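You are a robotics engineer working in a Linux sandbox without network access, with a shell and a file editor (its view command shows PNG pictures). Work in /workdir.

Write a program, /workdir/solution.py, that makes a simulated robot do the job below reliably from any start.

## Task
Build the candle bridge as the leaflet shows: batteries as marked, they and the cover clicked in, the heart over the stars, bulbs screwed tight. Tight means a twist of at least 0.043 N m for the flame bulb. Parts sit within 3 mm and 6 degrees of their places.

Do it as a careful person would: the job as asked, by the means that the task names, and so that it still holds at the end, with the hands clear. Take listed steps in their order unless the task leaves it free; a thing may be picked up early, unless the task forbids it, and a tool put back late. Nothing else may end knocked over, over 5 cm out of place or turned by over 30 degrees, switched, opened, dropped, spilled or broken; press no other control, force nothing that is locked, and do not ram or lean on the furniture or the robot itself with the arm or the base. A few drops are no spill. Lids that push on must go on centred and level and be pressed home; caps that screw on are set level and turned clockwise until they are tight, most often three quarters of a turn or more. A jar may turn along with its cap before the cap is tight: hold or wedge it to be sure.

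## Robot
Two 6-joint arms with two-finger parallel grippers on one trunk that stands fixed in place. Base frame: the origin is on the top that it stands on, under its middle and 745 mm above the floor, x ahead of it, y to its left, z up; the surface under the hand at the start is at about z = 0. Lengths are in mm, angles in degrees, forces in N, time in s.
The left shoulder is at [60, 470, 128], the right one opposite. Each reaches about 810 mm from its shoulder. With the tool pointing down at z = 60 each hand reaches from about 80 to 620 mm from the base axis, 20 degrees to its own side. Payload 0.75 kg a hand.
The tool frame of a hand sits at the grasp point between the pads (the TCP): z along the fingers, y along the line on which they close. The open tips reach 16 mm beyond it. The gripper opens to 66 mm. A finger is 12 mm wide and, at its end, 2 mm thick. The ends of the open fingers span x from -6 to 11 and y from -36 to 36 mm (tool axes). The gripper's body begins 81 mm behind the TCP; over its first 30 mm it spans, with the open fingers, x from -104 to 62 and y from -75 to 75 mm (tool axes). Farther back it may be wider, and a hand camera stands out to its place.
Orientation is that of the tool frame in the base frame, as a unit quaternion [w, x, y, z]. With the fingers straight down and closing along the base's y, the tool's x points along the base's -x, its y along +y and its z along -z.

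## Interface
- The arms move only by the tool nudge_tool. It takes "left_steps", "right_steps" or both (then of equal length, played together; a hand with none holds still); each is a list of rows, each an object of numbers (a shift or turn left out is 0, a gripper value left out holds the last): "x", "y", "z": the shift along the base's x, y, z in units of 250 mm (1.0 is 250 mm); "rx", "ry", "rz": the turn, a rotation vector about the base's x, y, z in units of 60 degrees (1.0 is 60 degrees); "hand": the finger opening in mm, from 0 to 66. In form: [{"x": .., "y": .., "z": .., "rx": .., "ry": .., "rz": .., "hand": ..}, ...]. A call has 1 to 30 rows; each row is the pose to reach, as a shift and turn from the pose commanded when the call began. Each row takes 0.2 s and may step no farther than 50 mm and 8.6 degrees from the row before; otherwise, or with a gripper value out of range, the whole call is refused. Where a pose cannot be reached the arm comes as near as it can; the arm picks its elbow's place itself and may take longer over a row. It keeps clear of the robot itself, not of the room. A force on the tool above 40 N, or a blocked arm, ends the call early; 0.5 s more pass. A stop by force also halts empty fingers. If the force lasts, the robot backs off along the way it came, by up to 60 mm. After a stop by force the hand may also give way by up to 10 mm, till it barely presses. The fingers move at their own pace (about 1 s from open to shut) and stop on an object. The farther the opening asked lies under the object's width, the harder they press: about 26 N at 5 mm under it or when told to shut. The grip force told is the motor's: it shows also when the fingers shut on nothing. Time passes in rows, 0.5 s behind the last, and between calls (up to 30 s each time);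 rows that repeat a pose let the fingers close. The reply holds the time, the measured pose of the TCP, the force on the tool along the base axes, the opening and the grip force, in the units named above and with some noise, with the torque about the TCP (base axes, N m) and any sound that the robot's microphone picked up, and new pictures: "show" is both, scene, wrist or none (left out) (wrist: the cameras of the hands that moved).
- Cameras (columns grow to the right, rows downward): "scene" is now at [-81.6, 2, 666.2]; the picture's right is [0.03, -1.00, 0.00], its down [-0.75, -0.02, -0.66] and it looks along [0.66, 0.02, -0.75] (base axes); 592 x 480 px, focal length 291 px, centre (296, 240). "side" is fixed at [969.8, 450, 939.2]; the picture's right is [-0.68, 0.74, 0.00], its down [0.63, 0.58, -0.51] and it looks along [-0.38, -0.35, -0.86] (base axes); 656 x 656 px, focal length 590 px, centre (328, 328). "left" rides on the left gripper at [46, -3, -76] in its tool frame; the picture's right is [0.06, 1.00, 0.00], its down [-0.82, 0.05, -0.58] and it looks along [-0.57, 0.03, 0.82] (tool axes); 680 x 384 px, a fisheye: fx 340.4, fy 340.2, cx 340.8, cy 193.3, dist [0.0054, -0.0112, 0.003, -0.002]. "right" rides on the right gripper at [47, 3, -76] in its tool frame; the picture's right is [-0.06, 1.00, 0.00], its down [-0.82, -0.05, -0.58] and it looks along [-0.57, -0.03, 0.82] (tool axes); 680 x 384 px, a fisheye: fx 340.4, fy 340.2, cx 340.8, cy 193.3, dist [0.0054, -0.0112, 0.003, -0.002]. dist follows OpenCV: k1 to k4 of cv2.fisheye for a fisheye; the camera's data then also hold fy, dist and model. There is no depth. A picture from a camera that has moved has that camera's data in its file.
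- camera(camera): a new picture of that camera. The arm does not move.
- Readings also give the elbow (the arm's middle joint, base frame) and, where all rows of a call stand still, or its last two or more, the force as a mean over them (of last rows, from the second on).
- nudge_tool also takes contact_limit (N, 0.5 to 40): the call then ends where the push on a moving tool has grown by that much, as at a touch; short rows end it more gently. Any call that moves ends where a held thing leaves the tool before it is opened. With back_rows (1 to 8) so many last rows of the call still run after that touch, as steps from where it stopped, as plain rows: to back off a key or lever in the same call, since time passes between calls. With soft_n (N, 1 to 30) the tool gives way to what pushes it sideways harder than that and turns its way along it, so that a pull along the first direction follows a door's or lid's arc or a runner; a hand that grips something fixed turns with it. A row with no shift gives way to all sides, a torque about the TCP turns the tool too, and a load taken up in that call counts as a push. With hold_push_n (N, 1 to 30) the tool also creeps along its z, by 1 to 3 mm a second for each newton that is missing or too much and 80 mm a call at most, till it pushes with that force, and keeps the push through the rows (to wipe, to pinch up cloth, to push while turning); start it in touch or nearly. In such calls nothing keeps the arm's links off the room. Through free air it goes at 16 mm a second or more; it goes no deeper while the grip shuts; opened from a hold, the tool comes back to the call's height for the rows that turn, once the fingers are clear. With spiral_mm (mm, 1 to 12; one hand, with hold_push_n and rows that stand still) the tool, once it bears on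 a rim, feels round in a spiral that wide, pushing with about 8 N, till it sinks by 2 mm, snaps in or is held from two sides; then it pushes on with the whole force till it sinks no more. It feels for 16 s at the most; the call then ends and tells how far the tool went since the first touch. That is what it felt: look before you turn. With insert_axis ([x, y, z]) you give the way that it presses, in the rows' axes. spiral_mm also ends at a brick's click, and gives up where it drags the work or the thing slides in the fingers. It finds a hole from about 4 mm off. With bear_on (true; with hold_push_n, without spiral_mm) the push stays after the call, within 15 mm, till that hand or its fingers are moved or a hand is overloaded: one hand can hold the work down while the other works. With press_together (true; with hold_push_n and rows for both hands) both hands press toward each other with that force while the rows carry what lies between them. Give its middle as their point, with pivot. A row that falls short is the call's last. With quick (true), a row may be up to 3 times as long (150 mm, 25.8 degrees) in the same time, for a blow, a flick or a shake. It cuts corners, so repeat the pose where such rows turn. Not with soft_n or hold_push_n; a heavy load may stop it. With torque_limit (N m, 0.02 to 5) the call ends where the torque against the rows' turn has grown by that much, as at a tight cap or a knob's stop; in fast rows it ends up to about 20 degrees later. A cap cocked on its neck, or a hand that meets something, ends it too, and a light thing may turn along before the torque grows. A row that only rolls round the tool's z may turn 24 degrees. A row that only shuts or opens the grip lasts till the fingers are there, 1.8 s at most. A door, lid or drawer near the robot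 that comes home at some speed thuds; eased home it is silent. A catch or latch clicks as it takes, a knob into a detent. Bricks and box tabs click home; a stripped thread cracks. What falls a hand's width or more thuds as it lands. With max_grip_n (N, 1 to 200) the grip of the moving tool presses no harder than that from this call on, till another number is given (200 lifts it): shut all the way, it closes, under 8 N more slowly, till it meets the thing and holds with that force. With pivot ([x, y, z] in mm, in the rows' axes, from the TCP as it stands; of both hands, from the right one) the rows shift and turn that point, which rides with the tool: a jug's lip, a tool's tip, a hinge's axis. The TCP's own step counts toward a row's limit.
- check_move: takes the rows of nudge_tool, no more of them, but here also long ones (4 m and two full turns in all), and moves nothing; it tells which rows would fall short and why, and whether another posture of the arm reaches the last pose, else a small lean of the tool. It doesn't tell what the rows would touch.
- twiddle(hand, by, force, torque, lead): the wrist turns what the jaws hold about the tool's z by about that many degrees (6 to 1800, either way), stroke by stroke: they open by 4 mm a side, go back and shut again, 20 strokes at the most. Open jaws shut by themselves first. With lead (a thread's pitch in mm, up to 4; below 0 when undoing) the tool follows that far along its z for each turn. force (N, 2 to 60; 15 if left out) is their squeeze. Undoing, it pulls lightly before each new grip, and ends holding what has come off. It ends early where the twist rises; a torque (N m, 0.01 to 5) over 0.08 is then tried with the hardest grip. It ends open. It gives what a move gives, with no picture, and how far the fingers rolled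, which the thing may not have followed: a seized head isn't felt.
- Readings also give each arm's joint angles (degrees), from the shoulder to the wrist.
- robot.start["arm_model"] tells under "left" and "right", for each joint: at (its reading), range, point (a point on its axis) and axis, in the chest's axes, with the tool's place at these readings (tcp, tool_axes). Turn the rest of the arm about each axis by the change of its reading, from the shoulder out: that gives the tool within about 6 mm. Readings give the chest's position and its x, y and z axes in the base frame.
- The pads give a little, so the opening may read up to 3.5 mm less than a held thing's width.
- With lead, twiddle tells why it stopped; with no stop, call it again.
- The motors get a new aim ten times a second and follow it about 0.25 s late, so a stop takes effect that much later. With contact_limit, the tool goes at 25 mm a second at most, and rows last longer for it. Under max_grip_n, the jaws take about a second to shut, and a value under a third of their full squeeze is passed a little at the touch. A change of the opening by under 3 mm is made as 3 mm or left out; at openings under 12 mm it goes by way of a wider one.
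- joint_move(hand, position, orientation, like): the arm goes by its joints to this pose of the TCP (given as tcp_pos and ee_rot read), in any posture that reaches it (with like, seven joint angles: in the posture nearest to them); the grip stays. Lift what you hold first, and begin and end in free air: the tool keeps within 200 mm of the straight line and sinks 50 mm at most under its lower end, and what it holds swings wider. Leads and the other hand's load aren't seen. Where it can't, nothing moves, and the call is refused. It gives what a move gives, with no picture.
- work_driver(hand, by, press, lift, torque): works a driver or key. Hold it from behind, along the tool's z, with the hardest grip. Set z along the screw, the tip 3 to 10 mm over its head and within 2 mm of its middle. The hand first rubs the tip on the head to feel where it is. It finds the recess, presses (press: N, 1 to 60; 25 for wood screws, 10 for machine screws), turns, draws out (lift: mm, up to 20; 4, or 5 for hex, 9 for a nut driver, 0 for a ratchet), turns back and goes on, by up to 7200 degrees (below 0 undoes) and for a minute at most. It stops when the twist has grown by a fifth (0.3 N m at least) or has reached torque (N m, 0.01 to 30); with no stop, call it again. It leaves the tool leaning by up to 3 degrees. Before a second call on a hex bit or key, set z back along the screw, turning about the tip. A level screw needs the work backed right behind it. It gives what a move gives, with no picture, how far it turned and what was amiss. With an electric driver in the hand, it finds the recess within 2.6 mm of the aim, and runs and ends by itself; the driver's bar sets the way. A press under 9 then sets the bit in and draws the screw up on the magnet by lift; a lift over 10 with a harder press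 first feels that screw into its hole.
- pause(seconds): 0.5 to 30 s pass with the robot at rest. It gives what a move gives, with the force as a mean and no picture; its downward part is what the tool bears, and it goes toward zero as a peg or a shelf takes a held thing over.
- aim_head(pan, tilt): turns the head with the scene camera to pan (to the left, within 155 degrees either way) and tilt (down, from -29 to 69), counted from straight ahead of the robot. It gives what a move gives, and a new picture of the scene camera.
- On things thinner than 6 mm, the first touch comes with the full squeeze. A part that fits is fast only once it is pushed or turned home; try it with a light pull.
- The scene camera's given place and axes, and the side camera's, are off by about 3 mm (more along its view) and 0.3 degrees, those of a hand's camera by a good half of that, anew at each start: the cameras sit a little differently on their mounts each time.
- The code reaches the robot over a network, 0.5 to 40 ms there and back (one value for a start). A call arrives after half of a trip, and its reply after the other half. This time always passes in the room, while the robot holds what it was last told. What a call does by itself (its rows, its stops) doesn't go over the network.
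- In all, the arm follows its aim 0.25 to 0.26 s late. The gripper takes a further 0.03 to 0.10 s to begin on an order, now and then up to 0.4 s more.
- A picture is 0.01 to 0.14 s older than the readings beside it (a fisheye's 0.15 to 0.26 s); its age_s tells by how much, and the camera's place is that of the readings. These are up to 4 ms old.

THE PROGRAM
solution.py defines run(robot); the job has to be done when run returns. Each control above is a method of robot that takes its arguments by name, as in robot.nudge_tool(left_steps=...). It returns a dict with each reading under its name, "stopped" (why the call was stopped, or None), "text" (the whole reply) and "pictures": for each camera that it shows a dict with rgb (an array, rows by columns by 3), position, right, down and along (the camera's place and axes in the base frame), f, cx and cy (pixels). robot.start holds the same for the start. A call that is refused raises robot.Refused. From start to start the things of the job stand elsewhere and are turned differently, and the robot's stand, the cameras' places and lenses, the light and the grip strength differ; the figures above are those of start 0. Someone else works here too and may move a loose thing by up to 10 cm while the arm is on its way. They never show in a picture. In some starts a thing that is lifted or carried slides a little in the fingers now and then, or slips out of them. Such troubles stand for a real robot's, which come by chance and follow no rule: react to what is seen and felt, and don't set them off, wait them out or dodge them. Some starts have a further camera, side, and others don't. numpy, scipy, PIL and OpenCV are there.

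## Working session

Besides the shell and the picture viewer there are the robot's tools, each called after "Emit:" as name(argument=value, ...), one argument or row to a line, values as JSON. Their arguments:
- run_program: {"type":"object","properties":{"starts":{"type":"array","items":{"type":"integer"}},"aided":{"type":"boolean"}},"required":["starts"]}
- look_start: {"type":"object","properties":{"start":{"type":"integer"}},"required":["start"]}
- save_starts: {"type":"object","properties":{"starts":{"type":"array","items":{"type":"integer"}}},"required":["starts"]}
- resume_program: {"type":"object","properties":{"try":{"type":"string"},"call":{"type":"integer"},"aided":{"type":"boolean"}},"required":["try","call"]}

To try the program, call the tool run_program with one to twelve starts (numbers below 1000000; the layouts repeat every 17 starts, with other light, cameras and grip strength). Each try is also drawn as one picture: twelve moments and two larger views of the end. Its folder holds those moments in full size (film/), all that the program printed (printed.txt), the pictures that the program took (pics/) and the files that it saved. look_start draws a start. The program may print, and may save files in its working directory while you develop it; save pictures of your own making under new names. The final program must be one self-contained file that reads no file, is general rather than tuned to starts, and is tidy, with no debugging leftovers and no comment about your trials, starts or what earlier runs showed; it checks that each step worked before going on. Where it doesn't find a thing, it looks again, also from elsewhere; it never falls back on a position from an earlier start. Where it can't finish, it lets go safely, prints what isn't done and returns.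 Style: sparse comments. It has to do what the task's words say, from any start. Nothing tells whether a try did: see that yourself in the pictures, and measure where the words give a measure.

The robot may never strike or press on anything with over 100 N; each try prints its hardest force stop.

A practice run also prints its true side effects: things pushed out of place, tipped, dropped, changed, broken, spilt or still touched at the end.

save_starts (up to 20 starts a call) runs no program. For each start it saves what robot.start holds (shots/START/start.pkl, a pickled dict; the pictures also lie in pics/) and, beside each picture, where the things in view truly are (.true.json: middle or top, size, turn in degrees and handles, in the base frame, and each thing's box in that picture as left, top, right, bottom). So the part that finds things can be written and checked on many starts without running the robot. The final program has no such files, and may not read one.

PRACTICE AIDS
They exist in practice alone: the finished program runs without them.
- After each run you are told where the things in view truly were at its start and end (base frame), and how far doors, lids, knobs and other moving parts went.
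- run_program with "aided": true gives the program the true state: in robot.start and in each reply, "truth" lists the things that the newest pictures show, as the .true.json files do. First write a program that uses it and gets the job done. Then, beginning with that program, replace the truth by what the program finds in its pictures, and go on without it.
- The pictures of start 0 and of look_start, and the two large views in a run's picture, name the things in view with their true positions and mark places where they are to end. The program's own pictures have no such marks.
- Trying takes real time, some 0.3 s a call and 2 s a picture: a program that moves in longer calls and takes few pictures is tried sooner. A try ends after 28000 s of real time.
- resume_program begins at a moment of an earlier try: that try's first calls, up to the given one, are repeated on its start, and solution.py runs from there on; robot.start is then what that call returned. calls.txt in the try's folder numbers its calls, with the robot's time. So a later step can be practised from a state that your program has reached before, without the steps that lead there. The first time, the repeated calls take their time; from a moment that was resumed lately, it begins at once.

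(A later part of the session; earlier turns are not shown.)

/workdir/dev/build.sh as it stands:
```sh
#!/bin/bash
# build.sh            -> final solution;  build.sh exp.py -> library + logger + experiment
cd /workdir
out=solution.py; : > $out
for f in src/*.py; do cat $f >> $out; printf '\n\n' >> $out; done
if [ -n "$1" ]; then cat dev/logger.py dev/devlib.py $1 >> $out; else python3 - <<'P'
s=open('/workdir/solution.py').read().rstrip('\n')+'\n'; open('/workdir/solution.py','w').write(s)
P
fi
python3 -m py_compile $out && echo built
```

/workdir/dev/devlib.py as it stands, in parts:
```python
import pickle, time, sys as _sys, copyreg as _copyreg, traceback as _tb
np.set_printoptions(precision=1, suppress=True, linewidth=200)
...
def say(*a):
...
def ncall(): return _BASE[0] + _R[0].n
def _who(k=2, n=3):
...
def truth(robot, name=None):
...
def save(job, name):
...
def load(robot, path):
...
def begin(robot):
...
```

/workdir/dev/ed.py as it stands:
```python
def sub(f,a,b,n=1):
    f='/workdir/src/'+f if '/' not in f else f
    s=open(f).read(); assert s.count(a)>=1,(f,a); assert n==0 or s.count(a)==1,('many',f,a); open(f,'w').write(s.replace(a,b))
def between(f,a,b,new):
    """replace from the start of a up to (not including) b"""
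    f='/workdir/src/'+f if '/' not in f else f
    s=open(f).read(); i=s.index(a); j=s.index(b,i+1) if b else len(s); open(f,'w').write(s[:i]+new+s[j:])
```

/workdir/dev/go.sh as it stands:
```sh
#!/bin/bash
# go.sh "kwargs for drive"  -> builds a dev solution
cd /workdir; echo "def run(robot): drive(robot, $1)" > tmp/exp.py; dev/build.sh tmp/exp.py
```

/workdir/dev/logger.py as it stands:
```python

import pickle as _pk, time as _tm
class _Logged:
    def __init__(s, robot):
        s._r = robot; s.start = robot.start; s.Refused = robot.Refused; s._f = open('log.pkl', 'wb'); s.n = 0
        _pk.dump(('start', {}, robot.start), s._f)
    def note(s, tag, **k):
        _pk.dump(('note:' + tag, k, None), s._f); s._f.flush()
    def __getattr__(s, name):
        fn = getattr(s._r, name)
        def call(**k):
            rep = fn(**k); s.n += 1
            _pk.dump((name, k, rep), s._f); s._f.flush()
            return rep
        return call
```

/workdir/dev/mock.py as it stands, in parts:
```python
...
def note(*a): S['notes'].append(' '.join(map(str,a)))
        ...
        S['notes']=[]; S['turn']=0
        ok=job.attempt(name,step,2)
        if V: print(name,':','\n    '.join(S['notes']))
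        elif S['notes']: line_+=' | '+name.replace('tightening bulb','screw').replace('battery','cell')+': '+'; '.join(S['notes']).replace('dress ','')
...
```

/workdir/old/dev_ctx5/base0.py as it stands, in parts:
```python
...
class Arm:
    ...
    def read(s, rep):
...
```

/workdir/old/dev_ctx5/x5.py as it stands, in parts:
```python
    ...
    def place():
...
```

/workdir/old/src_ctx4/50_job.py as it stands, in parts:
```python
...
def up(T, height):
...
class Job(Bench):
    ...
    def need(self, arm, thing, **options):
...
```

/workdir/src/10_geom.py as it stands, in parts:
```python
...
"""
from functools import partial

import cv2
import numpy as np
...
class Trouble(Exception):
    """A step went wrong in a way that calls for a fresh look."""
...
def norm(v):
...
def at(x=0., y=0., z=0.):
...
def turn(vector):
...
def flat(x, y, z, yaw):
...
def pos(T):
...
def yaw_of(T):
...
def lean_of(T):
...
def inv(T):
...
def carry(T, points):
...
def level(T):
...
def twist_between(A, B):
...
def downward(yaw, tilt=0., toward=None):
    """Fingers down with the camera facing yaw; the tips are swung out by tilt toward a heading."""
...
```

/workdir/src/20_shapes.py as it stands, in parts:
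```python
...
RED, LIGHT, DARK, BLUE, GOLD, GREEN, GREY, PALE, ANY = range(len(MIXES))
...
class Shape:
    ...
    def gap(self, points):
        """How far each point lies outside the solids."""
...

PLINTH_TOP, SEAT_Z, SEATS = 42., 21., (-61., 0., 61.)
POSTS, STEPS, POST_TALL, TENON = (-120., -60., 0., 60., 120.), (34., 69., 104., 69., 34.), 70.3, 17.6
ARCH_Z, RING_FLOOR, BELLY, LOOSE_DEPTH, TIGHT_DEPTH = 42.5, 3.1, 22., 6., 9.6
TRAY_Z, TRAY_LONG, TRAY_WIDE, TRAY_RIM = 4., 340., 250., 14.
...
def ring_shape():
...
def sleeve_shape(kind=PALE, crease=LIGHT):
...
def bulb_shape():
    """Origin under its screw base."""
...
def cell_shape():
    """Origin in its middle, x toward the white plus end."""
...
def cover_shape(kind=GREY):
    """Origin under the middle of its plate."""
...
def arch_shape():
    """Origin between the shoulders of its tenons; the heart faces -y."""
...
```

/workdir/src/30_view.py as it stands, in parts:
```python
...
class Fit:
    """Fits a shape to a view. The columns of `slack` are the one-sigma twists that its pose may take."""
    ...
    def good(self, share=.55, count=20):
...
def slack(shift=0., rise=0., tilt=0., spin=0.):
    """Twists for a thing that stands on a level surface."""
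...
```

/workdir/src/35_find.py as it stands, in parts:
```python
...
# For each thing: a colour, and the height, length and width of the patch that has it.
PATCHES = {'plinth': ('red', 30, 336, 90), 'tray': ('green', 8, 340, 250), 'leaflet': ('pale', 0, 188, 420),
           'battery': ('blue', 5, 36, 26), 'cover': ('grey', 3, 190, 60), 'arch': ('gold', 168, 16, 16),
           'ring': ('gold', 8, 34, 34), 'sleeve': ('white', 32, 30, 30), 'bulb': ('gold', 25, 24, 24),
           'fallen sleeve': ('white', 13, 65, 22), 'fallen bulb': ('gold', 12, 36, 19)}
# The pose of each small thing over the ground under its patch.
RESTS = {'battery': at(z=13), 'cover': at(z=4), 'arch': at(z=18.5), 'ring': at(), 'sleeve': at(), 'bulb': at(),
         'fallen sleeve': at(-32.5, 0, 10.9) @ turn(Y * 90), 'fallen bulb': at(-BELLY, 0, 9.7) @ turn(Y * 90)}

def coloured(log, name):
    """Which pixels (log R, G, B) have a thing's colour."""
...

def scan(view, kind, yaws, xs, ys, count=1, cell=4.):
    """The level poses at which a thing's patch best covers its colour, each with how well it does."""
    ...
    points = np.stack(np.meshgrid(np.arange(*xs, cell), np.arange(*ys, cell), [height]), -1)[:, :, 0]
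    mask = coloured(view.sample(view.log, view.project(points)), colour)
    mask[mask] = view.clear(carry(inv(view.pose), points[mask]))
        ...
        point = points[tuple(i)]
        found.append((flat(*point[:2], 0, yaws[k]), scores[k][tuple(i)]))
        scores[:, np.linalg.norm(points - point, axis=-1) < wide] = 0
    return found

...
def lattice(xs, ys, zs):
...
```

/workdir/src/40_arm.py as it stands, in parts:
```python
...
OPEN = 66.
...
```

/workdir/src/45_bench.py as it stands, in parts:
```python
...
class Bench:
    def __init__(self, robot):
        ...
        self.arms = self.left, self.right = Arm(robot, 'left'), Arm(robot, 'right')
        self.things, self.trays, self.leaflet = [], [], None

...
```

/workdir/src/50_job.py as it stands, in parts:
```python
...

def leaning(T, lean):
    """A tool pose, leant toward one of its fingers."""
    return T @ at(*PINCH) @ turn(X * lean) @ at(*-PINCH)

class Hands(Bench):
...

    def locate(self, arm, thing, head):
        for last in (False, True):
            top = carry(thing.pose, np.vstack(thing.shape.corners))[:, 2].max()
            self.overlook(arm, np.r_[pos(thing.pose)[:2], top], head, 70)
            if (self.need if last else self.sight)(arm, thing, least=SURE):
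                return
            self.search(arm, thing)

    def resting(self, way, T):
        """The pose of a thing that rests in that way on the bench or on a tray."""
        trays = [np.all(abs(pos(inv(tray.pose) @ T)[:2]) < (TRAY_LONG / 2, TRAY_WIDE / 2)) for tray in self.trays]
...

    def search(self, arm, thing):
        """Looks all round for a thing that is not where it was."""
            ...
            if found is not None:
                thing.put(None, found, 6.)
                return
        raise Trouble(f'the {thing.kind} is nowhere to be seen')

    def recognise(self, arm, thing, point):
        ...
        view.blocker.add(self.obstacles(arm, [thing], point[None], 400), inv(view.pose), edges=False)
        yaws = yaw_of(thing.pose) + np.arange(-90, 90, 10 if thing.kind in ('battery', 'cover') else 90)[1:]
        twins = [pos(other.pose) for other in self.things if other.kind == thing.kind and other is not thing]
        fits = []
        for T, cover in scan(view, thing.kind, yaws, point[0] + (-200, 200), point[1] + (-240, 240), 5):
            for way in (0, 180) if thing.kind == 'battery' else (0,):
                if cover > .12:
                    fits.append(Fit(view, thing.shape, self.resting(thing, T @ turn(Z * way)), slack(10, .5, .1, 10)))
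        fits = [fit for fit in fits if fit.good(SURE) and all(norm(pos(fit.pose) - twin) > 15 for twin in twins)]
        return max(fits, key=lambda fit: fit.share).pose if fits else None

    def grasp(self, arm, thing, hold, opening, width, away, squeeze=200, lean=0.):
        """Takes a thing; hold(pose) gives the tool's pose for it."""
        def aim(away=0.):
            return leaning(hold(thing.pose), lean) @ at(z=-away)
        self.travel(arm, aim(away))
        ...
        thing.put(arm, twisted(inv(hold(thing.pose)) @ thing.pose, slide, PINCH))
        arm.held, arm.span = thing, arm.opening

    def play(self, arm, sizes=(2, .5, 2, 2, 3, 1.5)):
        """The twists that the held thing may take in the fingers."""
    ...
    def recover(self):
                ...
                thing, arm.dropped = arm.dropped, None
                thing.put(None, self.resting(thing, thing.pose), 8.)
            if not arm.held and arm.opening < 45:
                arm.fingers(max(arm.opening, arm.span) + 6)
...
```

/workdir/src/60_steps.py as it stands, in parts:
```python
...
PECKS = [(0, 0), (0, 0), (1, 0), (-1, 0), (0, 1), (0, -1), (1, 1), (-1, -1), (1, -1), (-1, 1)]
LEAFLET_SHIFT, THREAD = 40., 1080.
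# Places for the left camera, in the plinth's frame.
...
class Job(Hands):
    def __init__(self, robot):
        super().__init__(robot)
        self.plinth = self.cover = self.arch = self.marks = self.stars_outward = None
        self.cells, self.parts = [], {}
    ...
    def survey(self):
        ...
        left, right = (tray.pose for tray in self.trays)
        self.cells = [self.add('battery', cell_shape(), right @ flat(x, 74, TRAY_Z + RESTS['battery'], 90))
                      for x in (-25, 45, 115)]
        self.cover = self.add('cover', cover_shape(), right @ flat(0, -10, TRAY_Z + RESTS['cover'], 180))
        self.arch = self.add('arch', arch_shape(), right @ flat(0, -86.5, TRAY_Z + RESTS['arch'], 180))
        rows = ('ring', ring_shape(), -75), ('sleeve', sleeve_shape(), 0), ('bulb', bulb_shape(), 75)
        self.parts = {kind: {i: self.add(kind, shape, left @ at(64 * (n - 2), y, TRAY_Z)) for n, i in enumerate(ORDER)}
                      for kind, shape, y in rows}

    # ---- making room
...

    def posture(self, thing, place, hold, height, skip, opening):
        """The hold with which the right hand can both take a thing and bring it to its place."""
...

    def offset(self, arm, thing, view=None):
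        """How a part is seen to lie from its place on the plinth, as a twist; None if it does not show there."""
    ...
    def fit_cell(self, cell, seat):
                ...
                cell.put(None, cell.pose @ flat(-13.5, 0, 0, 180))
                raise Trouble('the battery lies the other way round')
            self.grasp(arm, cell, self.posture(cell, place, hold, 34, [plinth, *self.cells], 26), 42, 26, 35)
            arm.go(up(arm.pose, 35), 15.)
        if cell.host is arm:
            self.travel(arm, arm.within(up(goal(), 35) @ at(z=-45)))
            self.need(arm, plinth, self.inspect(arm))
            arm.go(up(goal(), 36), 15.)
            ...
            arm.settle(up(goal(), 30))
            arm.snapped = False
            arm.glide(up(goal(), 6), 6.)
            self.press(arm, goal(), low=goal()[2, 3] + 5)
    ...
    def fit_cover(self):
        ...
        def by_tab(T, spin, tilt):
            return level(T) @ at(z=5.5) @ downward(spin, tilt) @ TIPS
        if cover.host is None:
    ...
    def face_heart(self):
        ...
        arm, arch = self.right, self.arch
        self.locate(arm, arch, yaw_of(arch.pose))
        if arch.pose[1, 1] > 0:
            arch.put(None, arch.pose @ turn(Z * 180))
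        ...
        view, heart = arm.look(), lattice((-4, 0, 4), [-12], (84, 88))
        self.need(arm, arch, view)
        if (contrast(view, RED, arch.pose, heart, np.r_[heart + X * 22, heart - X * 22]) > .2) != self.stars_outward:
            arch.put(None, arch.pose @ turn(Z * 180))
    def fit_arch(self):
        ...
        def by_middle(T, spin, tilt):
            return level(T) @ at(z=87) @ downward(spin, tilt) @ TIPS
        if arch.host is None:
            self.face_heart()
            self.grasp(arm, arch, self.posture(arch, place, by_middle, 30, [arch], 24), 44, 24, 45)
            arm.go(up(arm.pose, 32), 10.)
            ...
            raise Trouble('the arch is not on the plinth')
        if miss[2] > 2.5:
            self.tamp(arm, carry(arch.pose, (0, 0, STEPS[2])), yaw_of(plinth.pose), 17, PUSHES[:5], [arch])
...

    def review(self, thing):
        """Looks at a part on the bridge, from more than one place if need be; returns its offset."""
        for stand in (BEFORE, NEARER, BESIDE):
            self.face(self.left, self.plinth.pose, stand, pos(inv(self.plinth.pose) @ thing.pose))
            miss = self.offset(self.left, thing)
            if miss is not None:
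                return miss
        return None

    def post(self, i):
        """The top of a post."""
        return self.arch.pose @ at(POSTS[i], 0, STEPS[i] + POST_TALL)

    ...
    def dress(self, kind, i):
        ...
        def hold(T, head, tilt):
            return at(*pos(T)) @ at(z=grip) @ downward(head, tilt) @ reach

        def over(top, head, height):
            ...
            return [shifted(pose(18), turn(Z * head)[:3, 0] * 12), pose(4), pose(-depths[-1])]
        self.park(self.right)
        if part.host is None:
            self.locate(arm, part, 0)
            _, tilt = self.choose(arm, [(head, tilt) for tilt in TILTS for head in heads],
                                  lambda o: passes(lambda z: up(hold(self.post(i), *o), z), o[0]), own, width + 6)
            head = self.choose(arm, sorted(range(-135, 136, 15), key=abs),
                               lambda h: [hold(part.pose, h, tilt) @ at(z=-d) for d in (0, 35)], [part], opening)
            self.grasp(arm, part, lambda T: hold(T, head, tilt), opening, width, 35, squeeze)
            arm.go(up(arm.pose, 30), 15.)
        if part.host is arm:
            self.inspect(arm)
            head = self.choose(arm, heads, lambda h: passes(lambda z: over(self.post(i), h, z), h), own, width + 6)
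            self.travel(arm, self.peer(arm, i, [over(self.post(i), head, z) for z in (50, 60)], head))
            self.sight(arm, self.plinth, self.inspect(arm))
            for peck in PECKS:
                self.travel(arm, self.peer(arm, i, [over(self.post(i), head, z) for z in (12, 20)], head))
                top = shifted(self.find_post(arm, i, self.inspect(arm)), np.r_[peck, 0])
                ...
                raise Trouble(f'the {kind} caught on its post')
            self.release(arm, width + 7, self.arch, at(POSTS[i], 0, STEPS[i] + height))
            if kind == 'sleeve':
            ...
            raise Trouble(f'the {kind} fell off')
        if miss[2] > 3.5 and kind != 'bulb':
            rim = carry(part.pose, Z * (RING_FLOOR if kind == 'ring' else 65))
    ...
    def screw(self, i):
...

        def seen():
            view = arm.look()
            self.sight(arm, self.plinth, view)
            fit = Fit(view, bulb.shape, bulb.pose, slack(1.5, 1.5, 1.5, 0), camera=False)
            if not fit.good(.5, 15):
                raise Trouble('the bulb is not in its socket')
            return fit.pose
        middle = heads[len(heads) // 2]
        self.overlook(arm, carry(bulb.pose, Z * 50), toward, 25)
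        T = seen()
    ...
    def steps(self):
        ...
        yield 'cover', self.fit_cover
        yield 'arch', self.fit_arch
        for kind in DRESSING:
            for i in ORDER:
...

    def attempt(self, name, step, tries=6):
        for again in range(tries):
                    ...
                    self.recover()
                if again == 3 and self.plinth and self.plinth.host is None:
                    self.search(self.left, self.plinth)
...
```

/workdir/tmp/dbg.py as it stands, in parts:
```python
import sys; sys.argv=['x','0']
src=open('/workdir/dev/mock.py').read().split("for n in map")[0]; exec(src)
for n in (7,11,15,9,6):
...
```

```bash
cd /workdir && python3 - <<'E'
import sys; sys.path.insert(0,'dev')
from ed import *
F='50_job.py'
between(F, "    def locate(self, arm, thing, head):", "    def resting(self", """    def locate(self, arm, thing, head):
        for last in (False, True):
            corners = carry(thing.pose, np.vstack(thing.shape.corners))
            top = np.r_[(corners.min(0) + corners.max(0))[:2] / 2, corners[:, 2].max()]
            self.overlook(arm, top + carry(turn(Z * head), -12 * X), head, 70)
            if (self.need if last else self.sight)(arm, thing, least=SURE):
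                return
            self.search(arm, thing)

""")
sub(F, """                thing.put(None, found, 6.)
                return
        raise Trouble(f'the {thing.kind} is nowhere""", """                thing.put(None, found, 6.)
                thing.askew = True
                return
        raise Trouble(f'the {thing.kind} is nowhere""")
between(F, "        yaws = yaw_of(thing.pose) + np.arange(-90", "    def grasp(", """        twins = [pos(other.pose) for other in self.things if other.kind == thing.kind and other is not thing]
        fits = []
        for way in (way for way in RESTS if way.endswith(thing.kind)):
            long, wide = PATCHES[way][2:]
            yaws = yaw_of(thing.pose) + (np.arange(-90, 90, 10) if long > wide else np.zeros(1))
            for T, cover in scan(view, way, yaws, point[0] + (-200, 200), point[1] + (-240, 240), 5):
                for end in (0, 180) if way in HANDLES else (0,):
                    if cover > .12:
                        fits.append(Fit(view, thing.shape, self.resting(way, T @ turn(Z * end)), slack(10, 5, 5, 10)))
        fits = [fit for fit in fits if fit.good(SURE) and all(norm(pos(fit.pose) - twin) > 15 for twin in twins)]
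        return max(fits, key=lambda fit: fit.share).pose if fits else None

""")
sub(F, """    def play(self, arm, sizes""", """    def relay(self, arm, thing, hold):
        \"\"\"Moves a thing that lies in a tight spot to open ground, where there is room for that hold.\"\"\"
        way = next(way for way in HANDLES if way.endswith(thing.kind))
        handle, grips = HANDLES[way]
        places = sorted(lattice(range(420, 561, 35), range(-100, 201, 50), [0]), key=lambda p: norm(p - pos(thing.pose)))
        room = self.obstacles(arm, [thing], np.array(places), 100)
        spots = [flat(*place, yaw) @ RESTS[way] for place in places if room.gap(place + Z * 10) > 70
                 for yaw in range(0, 360, 30)]
        spot = self.choose(arm, spots, lambda T: [hold(T) @ at(z=-d) for d in (0, 45)], [thing], OPEN)

        def by_handle(T, spin, tilt):
            return T @ handle @ downward(spin, tilt) @ at(-2.5, 0, -11.5)

        def passes(option):
            return [by_handle(T, *option) @ at(z=-d) for T in (thing.pose, spot) for d in (0, 35)]
        # The fingers may reach into the battery bay and down the sloping rim of a tray.
        skip = [thing, *self.trays, *[other for other in self.things
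                                      if other.kind == 'plinth' and thing.pose[2, 3] > other.pose[2, 3] + 20]]
        for spins, width in grips:
            options = [(spin, sign * tilt) for tilt in range(0, 31, 6) for sign in (1, -1) for spin in spins]
            try:
                spin, tilt = self.choose(arm, options, passes, skip, width + 8)
                break
            except Trouble:
                continue
        else:
            raise Trouble(f'the {thing.kind} lies where no hand gets at it')
        self.grasp(arm, thing, partial(by_handle, spin=spin, tilt=tilt), width + 9, width, 35, 15)
        arm.go(up(arm.pose, 30), 10.)
        thing.origin = up(spot, -1)
        self.set_back(arm)
        raise Trouble(f'the {thing.kind} had to be moved into the open')

    def play(self, arm, sizes""")
sub(F, """                thing.put(None, self.resting(thing, thing.pose), 8.)
""", """                thing.put(None, self.resting(thing.kind, thing.pose), 8.)
                thing.askew = True
""")
sub(F, """

def leaning(T, lean):""", """# For each thing that may roll off: a frame at its middle as it lies, and the spins and widths of grips there.
HANDLES = {'battery': (at(), [((0, 180), 26), ((90, -90), 50)]),
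           'fallen sleeve': (at(z=32.5) @ turn(Y * -90), [((0, 180), 21.8)]),
           'fallen bulb': (at(z=BELLY) @ turn(Y * -90), [((0, 180), 19.4)])}


def leaning(T, lean):""")

F='60_steps.py'
sub(F, """        self.cells = [self.add('battery', cell_shape(), right @ flat(x, 74, TRAY_Z + RESTS['battery'], 90))
                      for x in (-25, 45, 115)]
        self.cover = self.add('cover', cover_shape(), right @ flat(0, -10, TRAY_Z + RESTS['cover'], 180))
        self.arch = self.add('arch', arch_shape(), right @ flat(0, -86.5, TRAY_Z + RESTS['arch'], 180))
        rows = ('ring', ring_shape(), -75), ('sleeve', sleeve_shape(), 0), ('bulb', bulb_shape(), 75)
        self.parts = {kind: {i: self.add(kind, shape, left @ at(64 * (n - 2), y, TRAY_Z)) for n, i in enumerate(ORDER)}
                      for kind, shape, y in rows}
""", """
        def part(kind, shape, tray, x, y, yaw=0):
            return self.add(kind, shape, tray @ flat(x, y, TRAY_Z, yaw) @ RESTS[kind])
        self.cells = [part('battery', cell_shape(), right, x, 74, 90) for x in (-25, 45, 115)]
        self.cover = part('cover', cover_shape(), right, 0, -10, 180)
        self.arch = part('arch', arch_shape(), right, 0, -86.5, 180)
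        rows = ('ring', ring_shape(), -75), ('sleeve', sleeve_shape(), 0), ('bulb', bulb_shape(), 75)
        self.parts = {kind: {i: part(kind, shape, left, 64 * (n - 2), y) for n, i in enumerate(ORDER)}
                      for kind, shape, y in rows}
""")
between(F, "    def posture(self, thing", "    def offset(self", """    def posture(self, thing, place, hold, height, skip, opening, room=lambda T: True):
        \"\"\"The hold with which the right hand can both take a thing and bring it to its place.\"\"\"
        arm = self.right
        holds = [partial(hold, spin=spin, tilt=way * tilt)
                 for spin, way in ((0, 1), (180, -1), (180, 1), (0, -1)) for tilt in TILTS]
        holds = [hold for hold in holds
                 if all(arm.reaches(hold(thing.pose) @ at(z=-d), 4) for d in (0, 45)) and room(hold(thing.pose))]
        return self.choose(arm, holds, lambda hold: [up(hold(self.plinth.pose @ place), z) for z in (0, height)],
                           skip, opening)

""")
sub(F, """            self.grasp(arm, cell, self.posture(cell, place, hold, 34, [plinth, *self.cells], 26), 42, 26, 35)
""", """            try:
                grip = self.posture(cell, place, hold, 34, [plinth, *self.cells], 26,
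                                    lambda T: self.clearance(arm, [T], [cell], 42)[0] > 1)
            except Trouble:
                self.relay(arm, cell, partial(hold, spin=0, tilt=0))
                raise
            self.grasp(arm, cell, grip, 42, 26, 35)
""")
sub('50_job.py', """        self.set_back(arm)
        raise Trouble(f'the {thing.kind} had to be moved into the open')
""", """        self.set_back(arm)
""")
sub(F, "return level(T) @ at(z=5.5) @ downward", "return T @ at(z=5.5) @ downward")
sub(F, "return level(T) @ at(z=87) @ downward", "return T @ at(z=87) @ downward")
sub(F, """        self.need(arm, arch, view)
        if (contrast(view, RED, arch.pose, heart, np.r_[heart + X * 22, heart - X * 22]) > .2) != self.stars_outward:""",
"""        self.need(arm, arch, view, SURE)
        if (contrast(view, RED, arch.pose, heart, np.r_[heart + X * 22, heart - X * 22]) > .4) != self.stars_outward:""")
between(F, "    def review(self, thing):", "    def post(self, i):", """    def review(self, thing):
        \"\"\"Looks at a part on the bridge, from more places unless it is plainly home; returns its least offset.\"\"\"
        misses = []
        for stand in (BEFORE, NEARER, BESIDE):
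            self.face(self.left, self.plinth.pose, stand, pos(inv(self.plinth.pose) @ thing.pose))
            miss = self.offset(self.left, thing)
            misses += [] if miss is None else [miss]
            if misses and misses[-1][2] < PROUD:
                break
        return min(misses, key=lambda miss: miss[2], default=None)

""")
sub(F, "LEAFLET_SHIFT, THREAD = 40., 1080.", "LEAFLET_SHIFT, THREAD, PROUD = 40., 1080., 2.5")
sub(F, "        if miss[2] > 2.5:", "        if miss[2] > PROUD:")
sub(F, "        if miss[2] > 3.5 and kind != 'bulb':", "        if miss[2] > PROUD and kind != 'bulb':")
sub(F, """            return at(*pos(T)) @ at(z=grip) @ downward(head, tilt) @ reach
""", """            return T @ at(z=grip) @ downward(head, tilt) @ (at(z=-10) if fallen else reach)
""")
between(F, "            self.locate(arm, part, 0)", "            self.grasp(arm, part, lambda T", """            self.locate(arm, part, 0)
            # A part that lies on its side is taken aslant, and goes on its post with the hand aslant the other way.
            fallen = lean_of(part.pose) > 45
            options = [(head, tilt) for tilt in (range(46, 60, 2) if fallen else TILTS) for head in heads]
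            _, tilt = self.choose(arm, options, lambda o: passes(lambda z: hold(at(*pos(self.post(i)) + Z * z), *o), o[0]),
                                  own, width + 6)
            try:
                head = self.choose(arm, [0] if fallen else sorted(range(-135, 136, 15), key=abs),
                                   lambda h: [hold(part.pose, h, tilt) @ at(z=-d) for d in (0, 35)], [part], opening)
            except Trouble:
                if fallen:
                    self.relay(arm, part, partial(hold, head=0, tilt=tilt))
                raise
""")
between(F, "        def seen():", "        middle = heads[", """        def seen():
            for _ in range(2):
                view = arm.look()
                self.sight(arm, self.plinth, view)
                fit = Fit(view, bulb.shape, bulb.pose, slack(1.5, 1.5, 1.5, 0), camera=False)
                if fit.good(.45, 15):
                    return fit.pose
            raise Trouble('the bulb is not in its socket')
""")
sub(F, "def attempt(self, name, step, tries=6):", "def attempt(self, name, step, tries=8):")
sub(F, "if again == 3 and self.plinth", "if again in (3, 6) and self.plinth")
E
dev/go.sh "" && grep -n "^def \|^class " dev/tools.py | head -30; sed -n 1,25p dev/tools.py
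```

```text
built
7:def draw(view,items,s=1,gamma=.75,text=None,block=False):
21:def sheet(ims,cols,name='/workdir/tmp/a.png'):
26:def rect_im(view,T,xr,yr,s=4,gamma=.7):
39:def refine(make,theta,obs,sigma=3.,iters=6,reach0=5,verbose=True):
63:class _U(pickle.Unpickler):
65:def loadjob(path):
67:class Replay:
71:def views(run, job, side):
77:def resid(f,s=2,gamma=.6,gain=6):
import sys,glob,pickle,json,time
sys.path.insert(0,'/workdir/dev')
from lg import readlog
for _f in sorted(glob.glob('/workdir/src/*.py')): exec(compile(open(_f).read(),_f,'exec'))
np.set_printoptions(precision=2,suppress=True,linewidth=220)
COL=[(0,0,255),(255,255,255),(255,0,255),(255,128,0),(0,255,255),(0,255,0),(255,255,0),(200,255,200),(128,128,255)]
def draw(view,items,s=1,gamma=.75,text=None,block=False):
    im=(255*(view.rgb[:,:,::-1]/255.)**gamma).astype(np.uint8)
    if block:
        g=np.stack(np.meshgrid(np.arange(im.shape[1]*1.),np.arange(im.shape[0]*1.)),-1)[::2,::2]
        m=view.clear(view.rays(g.reshape(-1,2))@view.pose[:3,:3]*200).reshape(g.shape[:2]).astype(np.uint8)
        cs,_=cv2.findContours(m,cv2.RETR_LIST,cv2.CHAIN_APPROX_NONE); cv2.drawContours(im,[c*2 for c in cs],-1,(0,255,0),1)
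    if s!=1: im=cv2.resize(im,None,fx=s,fy=s,interpolation=cv2.INTER_CUBIC)
    for it in items:
        if isinstance(it,Fit): shape,T=it.shape,inv(it.camera)@it.pose
        else: shape,T=it[0],inv(view.pose)@it[1]
        p,o,k=shape.edges(pos(inv(T))); q=carry(T,p); ok=view.clear(q)
        for u,kk in zip(view.pixels(q[ok]),k[ok]): cv2.circle(im,tuple(int(v) for v in np.round(((u+.5)*s-.5)*8)),8,(0,255,0) if isinstance(it,Fit) else COL[kk],-1,cv2.LINE_AA,3)
    if text: cv2.putText(im,text,(3,14),0,.5,(0,0,0),3); cv2.putText(im,text,(3,14),0,.5,(255,255,255),1)
    return im
def sheet(ims,cols,name='/workdir/tmp/a.png'):
    H=max(i.shape[0] for i in ims);W=max(i.shape[1] for i in ims)
    ims=[cv2.copyMakeBorder(i,0,H-i.shape[0],0,W-i.shape[1],0) for i in ims]
    while len(ims)%cols: ims.append(ims[0]*0)
    cv2.imwrite(name,np.vstack([np.hstack(ims[i:i+cols]) for i in range(0,len(ims),cols)]))
```

```bash
cd /workdir && python3 - <<'E'
s=open('dev/mock.py').read()
s=s.replace("""        ok=job.attempt(name,step,2)
""","""        if '-f' in sys.argv and name.split()[0] in('battery','sleeve','bulb'):
            kind,i=name.split(); t=job.cells[int(i)-1] if kind=='battery' else job.parts[kind][int(i)-1]
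            while True:
                p=pos(t.pose)+(pos(job.plinth.pose)-pos(t.pose))*rng.uniform(0,1)+rng.normal(size=3)*30
                T=job.resting(kind if kind=='battery' else 'fallen '+kind,flat(*p,rng.uniform(0,360)))
                pts=carry(T,np.vstack(t.shape.corners))
                if job.obstacles(job.left,[t],pts,50).gap(pts).min()>0 and p[0]>340: break
            t.put(None,T); t.askew=True; note('FELL',p[:2])
        if '-q' in sys.argv and name.startswith(('tight','last')): continue
        ok=job.attempt(name,step,3)
        if not ok and '-f' in sys.argv:
            note('FAILED'); ok=True; t.put(job.arch,at(POSTS[int(i)-1],0,STEPS[int(i)-1]+(3 if kind=='sleeve' else 64))) if kind!='battery' else t.put(job.plinth,at(z=21)); job.left.held=None
""")
open('dev/mock.py','w').write(s)
E
(timeout 570 python3 dev/mock.py 0 -f -q > tmp/m0.txt 2>&1 &) ; timeout 570 python3 dev/mock.py 9 -f -q > tmp/m1.txt 2>&1; sleep 20; cat tmp/m0.txt tmp/m1.txt | sed 's/ | /\n/g' | sed -E 's/\[ +/[/g; s/ +/ /g' | grep -v "^ring" | tr '\n' '~' | sed 's/\]~ \[/] [/g' | tr '~' '\n' | cut -c1-330
```

```text
=== layout 0
battery 1: the battery lies where no hand gets at it
battery 1: the battery lies where no hand gets at it
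battery 1: the battery lies where no hand gets at it
sleeve 5: the sleeve lies where no hand gets at it
sleeve 5: the sleeve lies where no hand gets at it
sleeve 5: the sleeve lies where no hand gets at it
sleeve 4: the left arm finds no posture for it
bulb 2: the left arm finds no posture for it

plinth: carry_ 22
cell 1: FELL [391. -27.]; relay [[-1. -0. 0. 455.] [0. -1. 0. -50.] [0. 0. 1. 13.] [0. 0. 0. 1.]]; relay [[-1. -0. 0. 455.] [0. -1. 0. -50.] [0. 0. 1. 13.] [0. 0. 0. 1.]]; relay [[-1. -0. 0. 455.] [0. -1. 0. -50.] [0. 0. 1. 13.] [0. 0. 0. 1.]]; FAILED
cell 2: FELL [397. -1.]; postur [0, 8]; seen offset<fit_cell 0
cell 3: FELL [453. -37.]; postur [0, 24]
cover: postur [0, 8]; fit_co -12
arch: postur [0, 18]
sleeve 5: FELL [380. 213.]; (-70, 46); relay [[0. -1. 1. 439.] [0. 1. 1. 122.] [-1. 0. 0. 11.] [0. 0. 0. 1.]]; (-70, 46); relay [[0. -1. 1. 439.] [0. 1. 1. 122.] [-1. 0. 0. 11.] [0. 0. 0. 1.]]; (-70, 46); relay [[0. -1. 1. 439.] [0. 1. 1. 122.] [-1. 0. 0. 11.] [0. 0. 0. 1.]]; FAILED
sleeve 1: FELL [371. 361.]; (-22, 46); 0; -22; 50
sleeve 4: FELL [379. 289.]; (-70, 46); relay [[0. -1. 1. 439.] [0. 1. 1. 122.] [-1. 0. 0. 11.] [0. 0. 0. 1.]]; relay (0, 0); (-70, 46); 0; -70; 62
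sleeve 2: FELL [431. 288.]; (-94, 46); 0; -94; 35
sleeve 3: FELL [444. 205.]; (-70, 46); 0; -70; 62
bulb 5: FELL [353. 464.]; (-70, 46); 0; -70; seen find_post<24; 7.0
bulb 1: FELL [380. 322.]; (-22, 46); 0; -22; seen find_post<24; 7.0
bulb 4: FELL [429. 378.]; (-70, 46); 0; -70; seen find_post<24; 7.0
bulb 2: FELL [482. 235.]; (-22, 46); relay [[0. -1. 0. 455.] [0. 0. 1. 128.] [-1. 0. 0. 10.] [0. 0. 0. 1.]]; relay (0, 0); (-22, 46); 0; -22; seen find_post<24; 7.0
bulb 3: FELL [489. 302.]; (-70, 46); 0; -70; seen find_post<24; 7.0
916 s, cpu 106
=== layout 9
battery 1: the right arm finds no posture for it
battery 1: the right arm finds no posture for it
battery 1: the right arm finds no posture for it
sleeve 5: the left arm finds no posture for it
sleeve 1: the left arm finds no posture for it
sleeve 4: the sleeve lies where no hand gets at it
sleeve 4: the sleeve lies where no hand gets at it
sleeve 4: the sleeve lies where no hand gets at it
sleeve 2: the sleeve lies where no hand gets at it
sleeve 2: the sleeve lies where no hand gets at it
sleeve 2: the sleeve lies where no hand gets at it
sleeve 3: the left arm finds no posture for it
bulb 1: the bulb lies where no hand gets at it
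bulb 1: the bulb lies where no hand gets at it
bulb 1: the bulb lies where no hand gets at it
bulb 2: the left arm finds no posture for it

plinth: draw_p (4, 0); carry_ 0
markings: clear travel<face<read_plinth 20 end 20
cell 1: FELL [376. 69.]; FAILED
cell 2: FELL [419. -70.]; postur [180, -8]; seen offset<fit_cell 0
cell 3: FELL [430. -99.]; postur [0, 28]
cover: postur [0, 14]; fit_co -12
arch: postur [0, 22]
sleeve 5: FELL [389. 206.]; (-70, 46); relay [[0. -1. 1. 404.] [0. 1. 1. 172.] [-1. 0. 0. 11.] [0. 0. 0. 1.]]; relay (0, 6); (-70, 46); 0; -70; 62
sleeve 1: FELL [402. 418.]; (-22, 46); relay [[0. -1. 1. 404.] [0. 1. 1. 172.] [-1. 0. 0. 11.] [0. 0. 0. 1.]]; relay (0, 0); (-22, 46); 0; -22; 50
sleeve 4: FELL [360. 222.]; (-70, 46); relay [[0. -1. 1. 404.] [0. 1. 1. 172.] [-1. 0. 0. 11.] [0. 0. 0. 1.]]; (-70, 46); relay [[0. -1. 1. 404.] [0. 1. 1. 172.] [-1. 0. 0. 11.] [0. 0. 0. 1.]]; (-70, 46); relay [[0. -1. 1. 404.] [0. 1. 1. 172.] [-1. 0. 0. 11.] [0. 0. 0. 1.]]; FAILED
sleeve 2: FELL [390. 173.]; (-86, 46); relay [[0. -1. 1. 404.] [0. 1. 1. 172.] [-1. 0. 0. 11.] [0. 0. 0. 1.]]; (-86, 46); relay [[0. -1. 1. 404.] [0. 1. 1. 172.] [-1. 0. 0. 11.] [0. 0. 0. 1.]]; (-86, 46); relay [[0. -1. 1. 404.] [0. 1. 1. 172.] [-1. 0. 0. 11.] [0. 0. 0. 1.]]; FAILED
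sleeve 3: FELL [407. 186.]; (-78, 46); relay [[0. -0. 1. 392.] [0. 1. 0. 134.] [-1. 0. 0. 11.] [0. 0. 0. 1.]]; relay (0, 0); (-78, 46); 0; -78; 62
bulb 5: FELL [364. 456.]; (-70, 46); 0; -70; seen find_post<24; 7.0
bulb 1: FELL [362. 214.]; (-22, 46); relay [[0. -1. 1. 409.] [0. 1. 1. 181.] [-1. 0. 0. 10.] [0. 0. 0. 1.]]; (-22, 46); relay [[0. -1. 1. 409.] [0. 1. 1. 181.] [-1. 0. 0. 10.] [0. 0. 0. 1.]]; (-22, 46); relay [[0. -1. 1. 409.] [0. 1. 1. 181.] [-1. 0. 0. 10.] [0. 0. 0. 1.]]; FAILED
bulb 4: FELL [456. 401.]; (-70, 46); 0; -70; seen find_post<24; 7.0
bulb 2: FELL [379. 224.]; (-22, 46); relay [[0. -1. 1. 409.] [0. 1. 1. 181.] [-1. 0. 0. 10.] [0. 0. 0. 1.]]; relay (0, 12); (-22, 46); 0; -22; seen find_post<24; 7.0
bulb 3: FELL [490. 412.]; (-78, 46); 0; -78; seen find_post<24; 7.0
977 s, cpu 119
```

```bash
cd /workdir && python3 - <<'E'
import sys; sys.path.insert(0,'dev')
from ed import *
F='35_find.py'
between(F, "PATCHES = ", "# The pose of each small", """PATCHES = {'plinth': ('red', 30, 336, 90), 'tray': ('green', 8, 340, 250), 'leaflet': ('pale', 0, 188, 420),
           'battery': ('blue', 13, 36, 26), 'cover': ('grey', 6, 190, 60), 'arch': ('gold', 183, 16, 16),
           'ring': ('gold', 6, 34, 34), 'sleeve': ('white', 30, 30, 30), 'bulb': ('gold', 22, 24, 24),
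           'fallen sleeve': ('white', 11, 65, 22), 'fallen bulb': ('gold', 10, 36, 19)}
""")
sub(F, "def scan(view, kind, yaws, xs, ys, count=1, cell=4.):", "def scan(view, kind, yaws, xs, ys, count=1, ground=None, cell=4.):")
sub(F, """    mask = coloured(view.sample""", """    if ground:
        points[..., 2] += ground(points)
    mask = coloured(view.sample""")
sub(F, "found.append((flat(*point[:2], 0, yaws[k]), scores[k][tuple(i)]))", "found.append((flat(*point - Z * height, yaws[k]), scores[k][tuple(i)]))")
sub(F, "scores[:, np.linalg.norm(points - point, axis=-1) < wide] = 0", "scores[:, np.linalg.norm((points - point)[..., :2], axis=-1) < wide] = 0")

F='50_job.py'
between(F, "    def resting(self, way, T):", "    def search(self", """    def ground(self, thing, points):
        \"\"\"The height on which a thing would come to rest at each point.\"\"\"
        levels = [(tray, TRAY_LONG, TRAY_WIDE, TRAY_Z) for tray in self.trays] + [(self.plinth, 336, 76, PLINTH_TOP)]
        if thing.kind == 'battery':
            levels.append((self.plinth, 184, 56, CLIPS_Z))
        heights = np.zeros(points.shape[:-1])
        for under, long, wide, height in levels:
            within = (abs(carry(inv(under.pose), points)[..., :2]) < (long / 2, wide / 2)).all(-1)
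            heights = np.where(within & (under is not thing), height, heights)
        return heights

""")
sub(F, """            for T, cover in scan(view, way, yaws, point[0] + (-200, 200), point[1] + (-240, 240), 5):
                for end in (0, 180) if way in HANDLES else (0,):
                    if cover > .12:
                        fits.append(Fit(view, thing.shape, self.resting(way, T @ turn(Z * end)), slack(10, 5, 5, 10)))
""", """            spots = scan(view, way, yaws, point[0] + (-200, 200), point[1] + (-240, 240), 5, partial(self.ground, thing))
            fits += [Fit(view, thing.shape, T @ turn(Z * end) @ RESTS[way], slack(10, 6, 5, 10))
                     for T, cover in spots if cover > .12 for end in ((0, 180) if way in HANDLES else (0,))]
""")
sub(F, """                thing.put(None, self.resting(thing.kind, thing.pose), 8.)
                thing.askew = True
""", """                point = pos(thing.pose)
                below = flat(*point[:2], self.ground(thing, point), yaw_of(thing.pose))
                thing.put(None, below @ RESTS.get(thing.kind, at()), 8.)
                thing.askew = thing is not self.plinth
""")
between(F, "    def relay(self", "    def play(self", """    def relay(self, taker, thing, hold):
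        \"\"\"Moves a thing that lies in a tight spot to open ground, where an arm has room for that hold.\"\"\"
        way = next(way for way in HANDLES if way.endswith(thing.kind))
        handle, across, along = HANDLES[way]

        def by_handle(T, spin, tilt, lean):
            return leaning(T @ handle @ downward(spin, tilt) @ at(-2.5, 0, -11.5), lean)

        def passes(T, hold):
            return [hold(T) @ at(z=-d) for d in (0, 35)]
        # The fingers may reach down the sloping rim of a tray, and into the battery bay.
        skip = [thing, *self.trays] + [self.plinth] * int(self.ground(thing, pos(thing.pose)) == CLIPS_Z)
        places = sorted(lattice(range(400, 561, 25), range(-125, 226, 35), [0]), key=lambda p: norm(p - pos(thing.pose)))
        room = self.obstacles(taker, [thing], np.array(places), 100)
        spots = [flat(*place, yaw) @ RESTS[way] for place in places if room.gap(place + Z * 10) > 50
                 for yaw in range(0, 360, 30)]
        spots = [T for T in spots if all(taker.reaches(pose, 20) for pose in passes(T, hold))]
        grips = [(across, (0, 180), (0, 10, -10, 20, -20))] + [(along, (90, -90), (0,))] * (along < OPEN - 9)
        for arm, (width, spins, leans) in product((taker, self.other(taker)), grips):
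            options = [partial(by_handle, spin=spin, tilt=sign * tilt, lean=lean)
                       for tilt, lean, sign, spin in product(range(0, 37, 12), leans, (1, -1), spins)]
            try:
                grip = self.choose(arm, options, partial(passes, thing.pose), skip, width + 9)
                spot = self.choose(taker, [T for T in spots if all(arm.reaches(pose, 14) for pose in passes(T, grip))],
                                   lambda T: passes(T, hold), [thing], OPEN)
            except Trouble:
                continue
            self.park(self.other(arm))
            self.locate(arm, thing, arm.bearing(pos(thing.pose)))
            self.grasp(arm, thing, grip, width + 9, width, 35, 15)
            arm.go(up(arm.pose, 30), 10.)
            thing.origin = up(spot, -1)
            self.set_back(arm)
            return
        raise Trouble(f'the {thing.kind} lies where no hand gets at it')

""")
between(F, "# For each thing that may roll off", "\n\ndef leaning", """# For each thing that may roll off: a frame at its middle as it lies, and its width and length.
HANDLES = {'battery': (at(), 26, 50), 'fallen sleeve': (at(z=32.5) @ turn(Y * -90), 21.8, 65),
           'fallen bulb': (at(z=25) @ turn(Y * -90), 19.4, 50)}
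""")
sub(F, """        arm.held, arm.span = thing, arm.opening
""", """        arm.held, arm.span, arm.snapped = thing, arm.opening, False
""")
sub('10_geom.py', "from functools import partial\n", "from functools import partial\nfrom itertools import product\n")
sub('20_shapes.py', "PLINTH_TOP, SEAT_Z, SEATS = 42., 21., (-61., 0., 61.)", "PLINTH_TOP, CLIPS_Z, SEAT_Z, SEATS = 42., 16., 21., (-61., 0., 61.)")
sub('45_bench.py', "self.things, self.trays, self.leaflet = [], [], None", "self.things, self.trays, self.plinth, self.leaflet = [], [], None, None")
sub('35_find.py', "'fallen bulb': at(-BELLY, 0, 9.7)", "'fallen bulb': at(-25, 0, 9.7)")

F='60_steps.py'
sub(F, "self.plinth = self.cover = self.arch =", "self.cover = self.arch =")
sub(F, """                raise Trouble('the battery lies the other way round')
            try:""", """                raise Trouble('the battery lies the other way round')
            miss = twist_between(plinth.pose @ place, cell.pose)
            if norm(miss[:2]) < 5 and abs(miss[5]) < 10:
                cell.put(plinth, place)
        if cell.host is None:
            try:""")
sub(F, """            arm.snapped = False
""", "", 0)
sub(F, """            self.face_heart()
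""", """            self.locate(arm, arch, yaw_of(arch.pose))
""")
sub(F, """        yield 'arch', self.fit_arch
""", """        yield 'heart', self.face_heart
        yield 'arch', self.fit_arch
""")
sub(F, """        self.park(self.right)
        if part.host is None:
""", """        self.park(self.right)
        seat = at(POSTS[i], 0, STEPS[i] + height)
        if part.host is None and norm(pos(inv(self.post(i)) @ part.pose)[:2]) < 8:
            part.put(self.arch, seat)
        if part.host is None:
""")
sub(F, "self.release(arm, width + 7, self.arch, at(POSTS[i], 0, STEPS[i] + height))", "self.release(arm, width + 7, self.arch, seat)")
s=open('dev/mock.py').read()
s=s.replace("T=job.resting(kind if kind=='battery' else 'fallen '+kind,flat(*p,rng.uniform(0,360)))","T=flat(*p[:2],job.ground(t,p),rng.uniform(0,360))@RESTS[kind if kind=='battery' else 'fallen '+kind]")
s=s.replace("else r)\n","else (pos(r) if np.ndim(r)==2 else r))\n")
open('dev/mock.py','w').write(s)
E
dev/go.sh ""; (timeout 570 python3 dev/mock.py 0 -f -q > tmp/m0.txt 2>&1 &) ; timeout 570 python3 dev/mock.py 9 -f -q > tmp/m1.txt 2>&1; sleep 20; cat tmp/m0.txt tmp/m1.txt | sed 's/ | /\n/g' | sed -E 's/\[ +/[/g; s/ +/ /g' | grep -v "^ring" | cut -c1-230
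```

```text
built
=== layout 0
battery 1: the right arm finds no posture for it
sleeve 5: the sleeve lies where no hand gets at it
sleeve 5: the sleeve lies where no hand gets at it
sleeve 5: the sleeve lies where no hand gets at it
sleeve 4: the left arm finds no posture for it
bulb 2: the left arm finds no posture for it

plinth: carry_ 22
cell 1: FELL [391. -27.]; relay [0, 0, -20]; relay [425. -55. 13.]; postur [0, 0]
cell 2: FELL [397. -1.]; postur [0, 8]
cell 3: FELL [453. -37.]; postur [0, 24]
cover: postur [0, 8]; fit_co -12
arch: postur [0, 18]
sleeve 5: FELL [380. 213.]; (-70, 46); (-70, 46); (-70, 46); FAILED
sleeve 1: FELL [371. 361.]; (-22, 46); 0; -22; 50
sleeve 4: FELL [379. 289.]; (-70, 46); relay [0, 0, 0]; relay [450. 158. 11.]; (-70, 46); 0; -70; 62
sleeve 2: FELL [431. 288.]; (-94, 46); 0; -94; 35
sleeve 3: FELL [444. 205.]; (-70, 46); 0; -70; 62
bulb 5: FELL [353. 464.]; (-70, 46); 0; -70; seen find_post<24; 7.0
bulb 1: FELL [380. 322.]; (-22, 46); 0; -22; seen find_post<24; 7.0
bulb 4: FELL [429. 378.]; (-70, 46); 0; -70; seen find_post<24; 7.0
bulb 2: FELL [482. 235.]; (-22, 46); relay [0, 0, 0]; relay [462. 168. 10.]; (-22, 46); 0; -22; seen find_post<24; 7.0
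bulb 3: FELL [489. 302.]; (-70, 46); 0; -70; seen find_post<24; 7.0
971 s, cpu 115
=== layout 9
battery 1: the right arm finds no posture for it
sleeve 5: the left arm finds no posture for it
sleeve 1: the left arm finds no posture for it
sleeve 4: the sleeve lies where no hand gets at it
sleeve 4: the sleeve lies where no hand gets at it
sleeve 4: the sleeve lies where no hand gets at it
sleeve 2: the left arm finds no posture for it
sleeve 3: the left arm finds no posture for it
bulb 1: the left arm finds no posture for it
bulb 2: the left arm finds no posture for it

plinth: draw_p (4, 0); carry_ 0
markings: clear travel<face<read_plinth 20 end 20
cell 1: FELL [376. 69.]; relay [180, 24, -20]; relay [400. -20. 13.]; postur [0, 0]
cell 2: FELL [419. -70.]; postur [180, -8]
cell 3: FELL [430. -99.]; postur [0, 28]
cover: postur [0, 14]; fit_co -12
arch: postur [0, 22]
sleeve 5: FELL [389. 206.]; (-70, 46); relay [0, 24, 0]; relay [384. 162. 11.]; (-70, 46); 0; -70; 62
sleeve 1: FELL [402. 418.]; (-22, 46); relay [0, 0, 0]; relay [516. 253. 11.]; (-22, 46); 0; -22; 50
sleeve 4: FELL [360. 222.]; (-70, 46); (-70, 46); (-70, 46); FAILED
sleeve 2: FELL [390. 173.]; (-86, 46); relay [0, 0, 10]; relay [384. 162. 11.]; (-86, 46); 0; -86; 50
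sleeve 3: FELL [407. 186.]; (-78, 46); relay [0, 0, 0]; relay [397. 139. 11.]; (-78, 46); 0; -78; 62
bulb 5: FELL [364. 456.]; (-70, 46); 0; -70; seen find_post<24; 7.0
bulb 1: FELL [362. 214.]; (-22, 46); relay [0, -36, -10]; relay [388. 168. 10.]; (-22, 46); 0; -22; seen find_post<24; 7.0
bulb 4: FELL [456. 401.]; (-70, 46); 0; -70; seen find_post<24; 7.0
bulb 2: FELL [379. 224.]; (-22, 46); relay [0, 0, 10]; relay [388. 247. 10.]; (-22, 46); 0; -22; seen find_post<24; 7.0
bulb 3: FELL [490. 412.]; (-78, 46); 0; -78; seen find_post<24; 7.0
1198 s, cpu 136
```

```bash
cd /workdir && cat >> dev/devlib.py <<'E'


_PLAN = {}; _STEP = [None]; _NF = [0]
def drops(robot, plan, resume=None, until=None, skip=('tightening', 'last look'), only=None):
    """plan: step name -> list of (nth carrying move, share of it) to choose from; the fingers open there once."""
    seed = int(abs(np.sum(robot.start['right_tcp_pos']) * 10 + robot.start['pictures'].get('scene', {'rgb': np.zeros(1)})['rgb'].sum())) % 100000
    rng = np.random.default_rng(seed)
    for k, v in plan.items():
        c = v[rng.integers(len(v))]
        if c: _PLAN[k] = c
    send = Arm.send
    def dropping(self, commands, hand=None, **o):
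        c = _PLAN.get(_STEP[0])
        if c and self.held and hand is None and 'follow' in _who(2, 1):
            _NF[0] += 1
            if _NF[0] == c[0]:
                del _PLAN[_STEP[0]]
                k = max(1, int(c[1] * (len(commands) - 2)))
                commands = (commands + commands[-1:] * 4)[:k + 4]
                parts = list(Arm._rows(self, commands, None))
                if len(parts) == 1:
                    end, steps = parts[0]
                    steps = [dict(s, hand=self.span + 9.) if n >= len(steps) - 4 else s for n, s in enumerate(steps)]
                    self.take(self.robot.nudge_tool(**{self.side + '_steps': steps})); self.rest()
                    say(ncall(), 'DEVDROP', _STEP[0], c, pos(self.held.pose))
                    self.fingers(0); self.dropped = self.let_go()
                    raise Trouble('the thing slipped out')
        return send(self, commands, hand, **o)
    Arm.send = dropping
    robot = begin(robot)
    job = load(robot, resume) if resume else Job(robot)
    todo = resume is None; res = []
    try:
        for name, step in job.steps():
            if not todo:
                todo = name == resume.split('/')[1]
                continue
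            if any(name.startswith(s) for s in skip) or only and name not in only: continue
            say('STEP', name); _STEP[0] = name; _NF[0] = 0; c = _PLAN.get(name)
            with _ctx.redirect_stdout(_LOG): ok = job.attempt(name, step, 6)
            if c or not ok: res.append('%s%s %s' % (name, c or '', 'ok' if ok else 'LOST'))
            if not ok:
                say('GAVE UP', name)
                if _AIDED[0]: say('TRUTH', [t for t in truth(robot) if name.split()[0][:4] in t[0] or 'cell' in t[0]])
                if name in ('survey', 'plinth', 'markings', 'heart', 'arch'): break
                job.finish()
            save(job, name)
            if name == until: break
        job.finish()
    except Exception:
        say(_tb.format_exc()); print(_tb.format_exc()[-300:])
    say('RESULT', res); print(sum('ok' in r for r in res), 'ok;', [r for r in res if 'LOST' in r])
E
sed -i 's/^import pickle, time, sys as _sys,/import contextlib as _ctx, pickle, time, sys as _sys,/' dev/devlib.py
cat > tmp/exp.py <<'E'
def run(robot):
    any_ = [(1, .8), (2, .2), (2, .5), (2, .8), (3, .9)]
    drops(robot, {'battery 1': any_, 'battery 2': any_, 'battery 3': any_, 'cover': any_, 'arch': any_}, until='arch')
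E
dev/build.sh tmp/exp.py
```

```text
built
```

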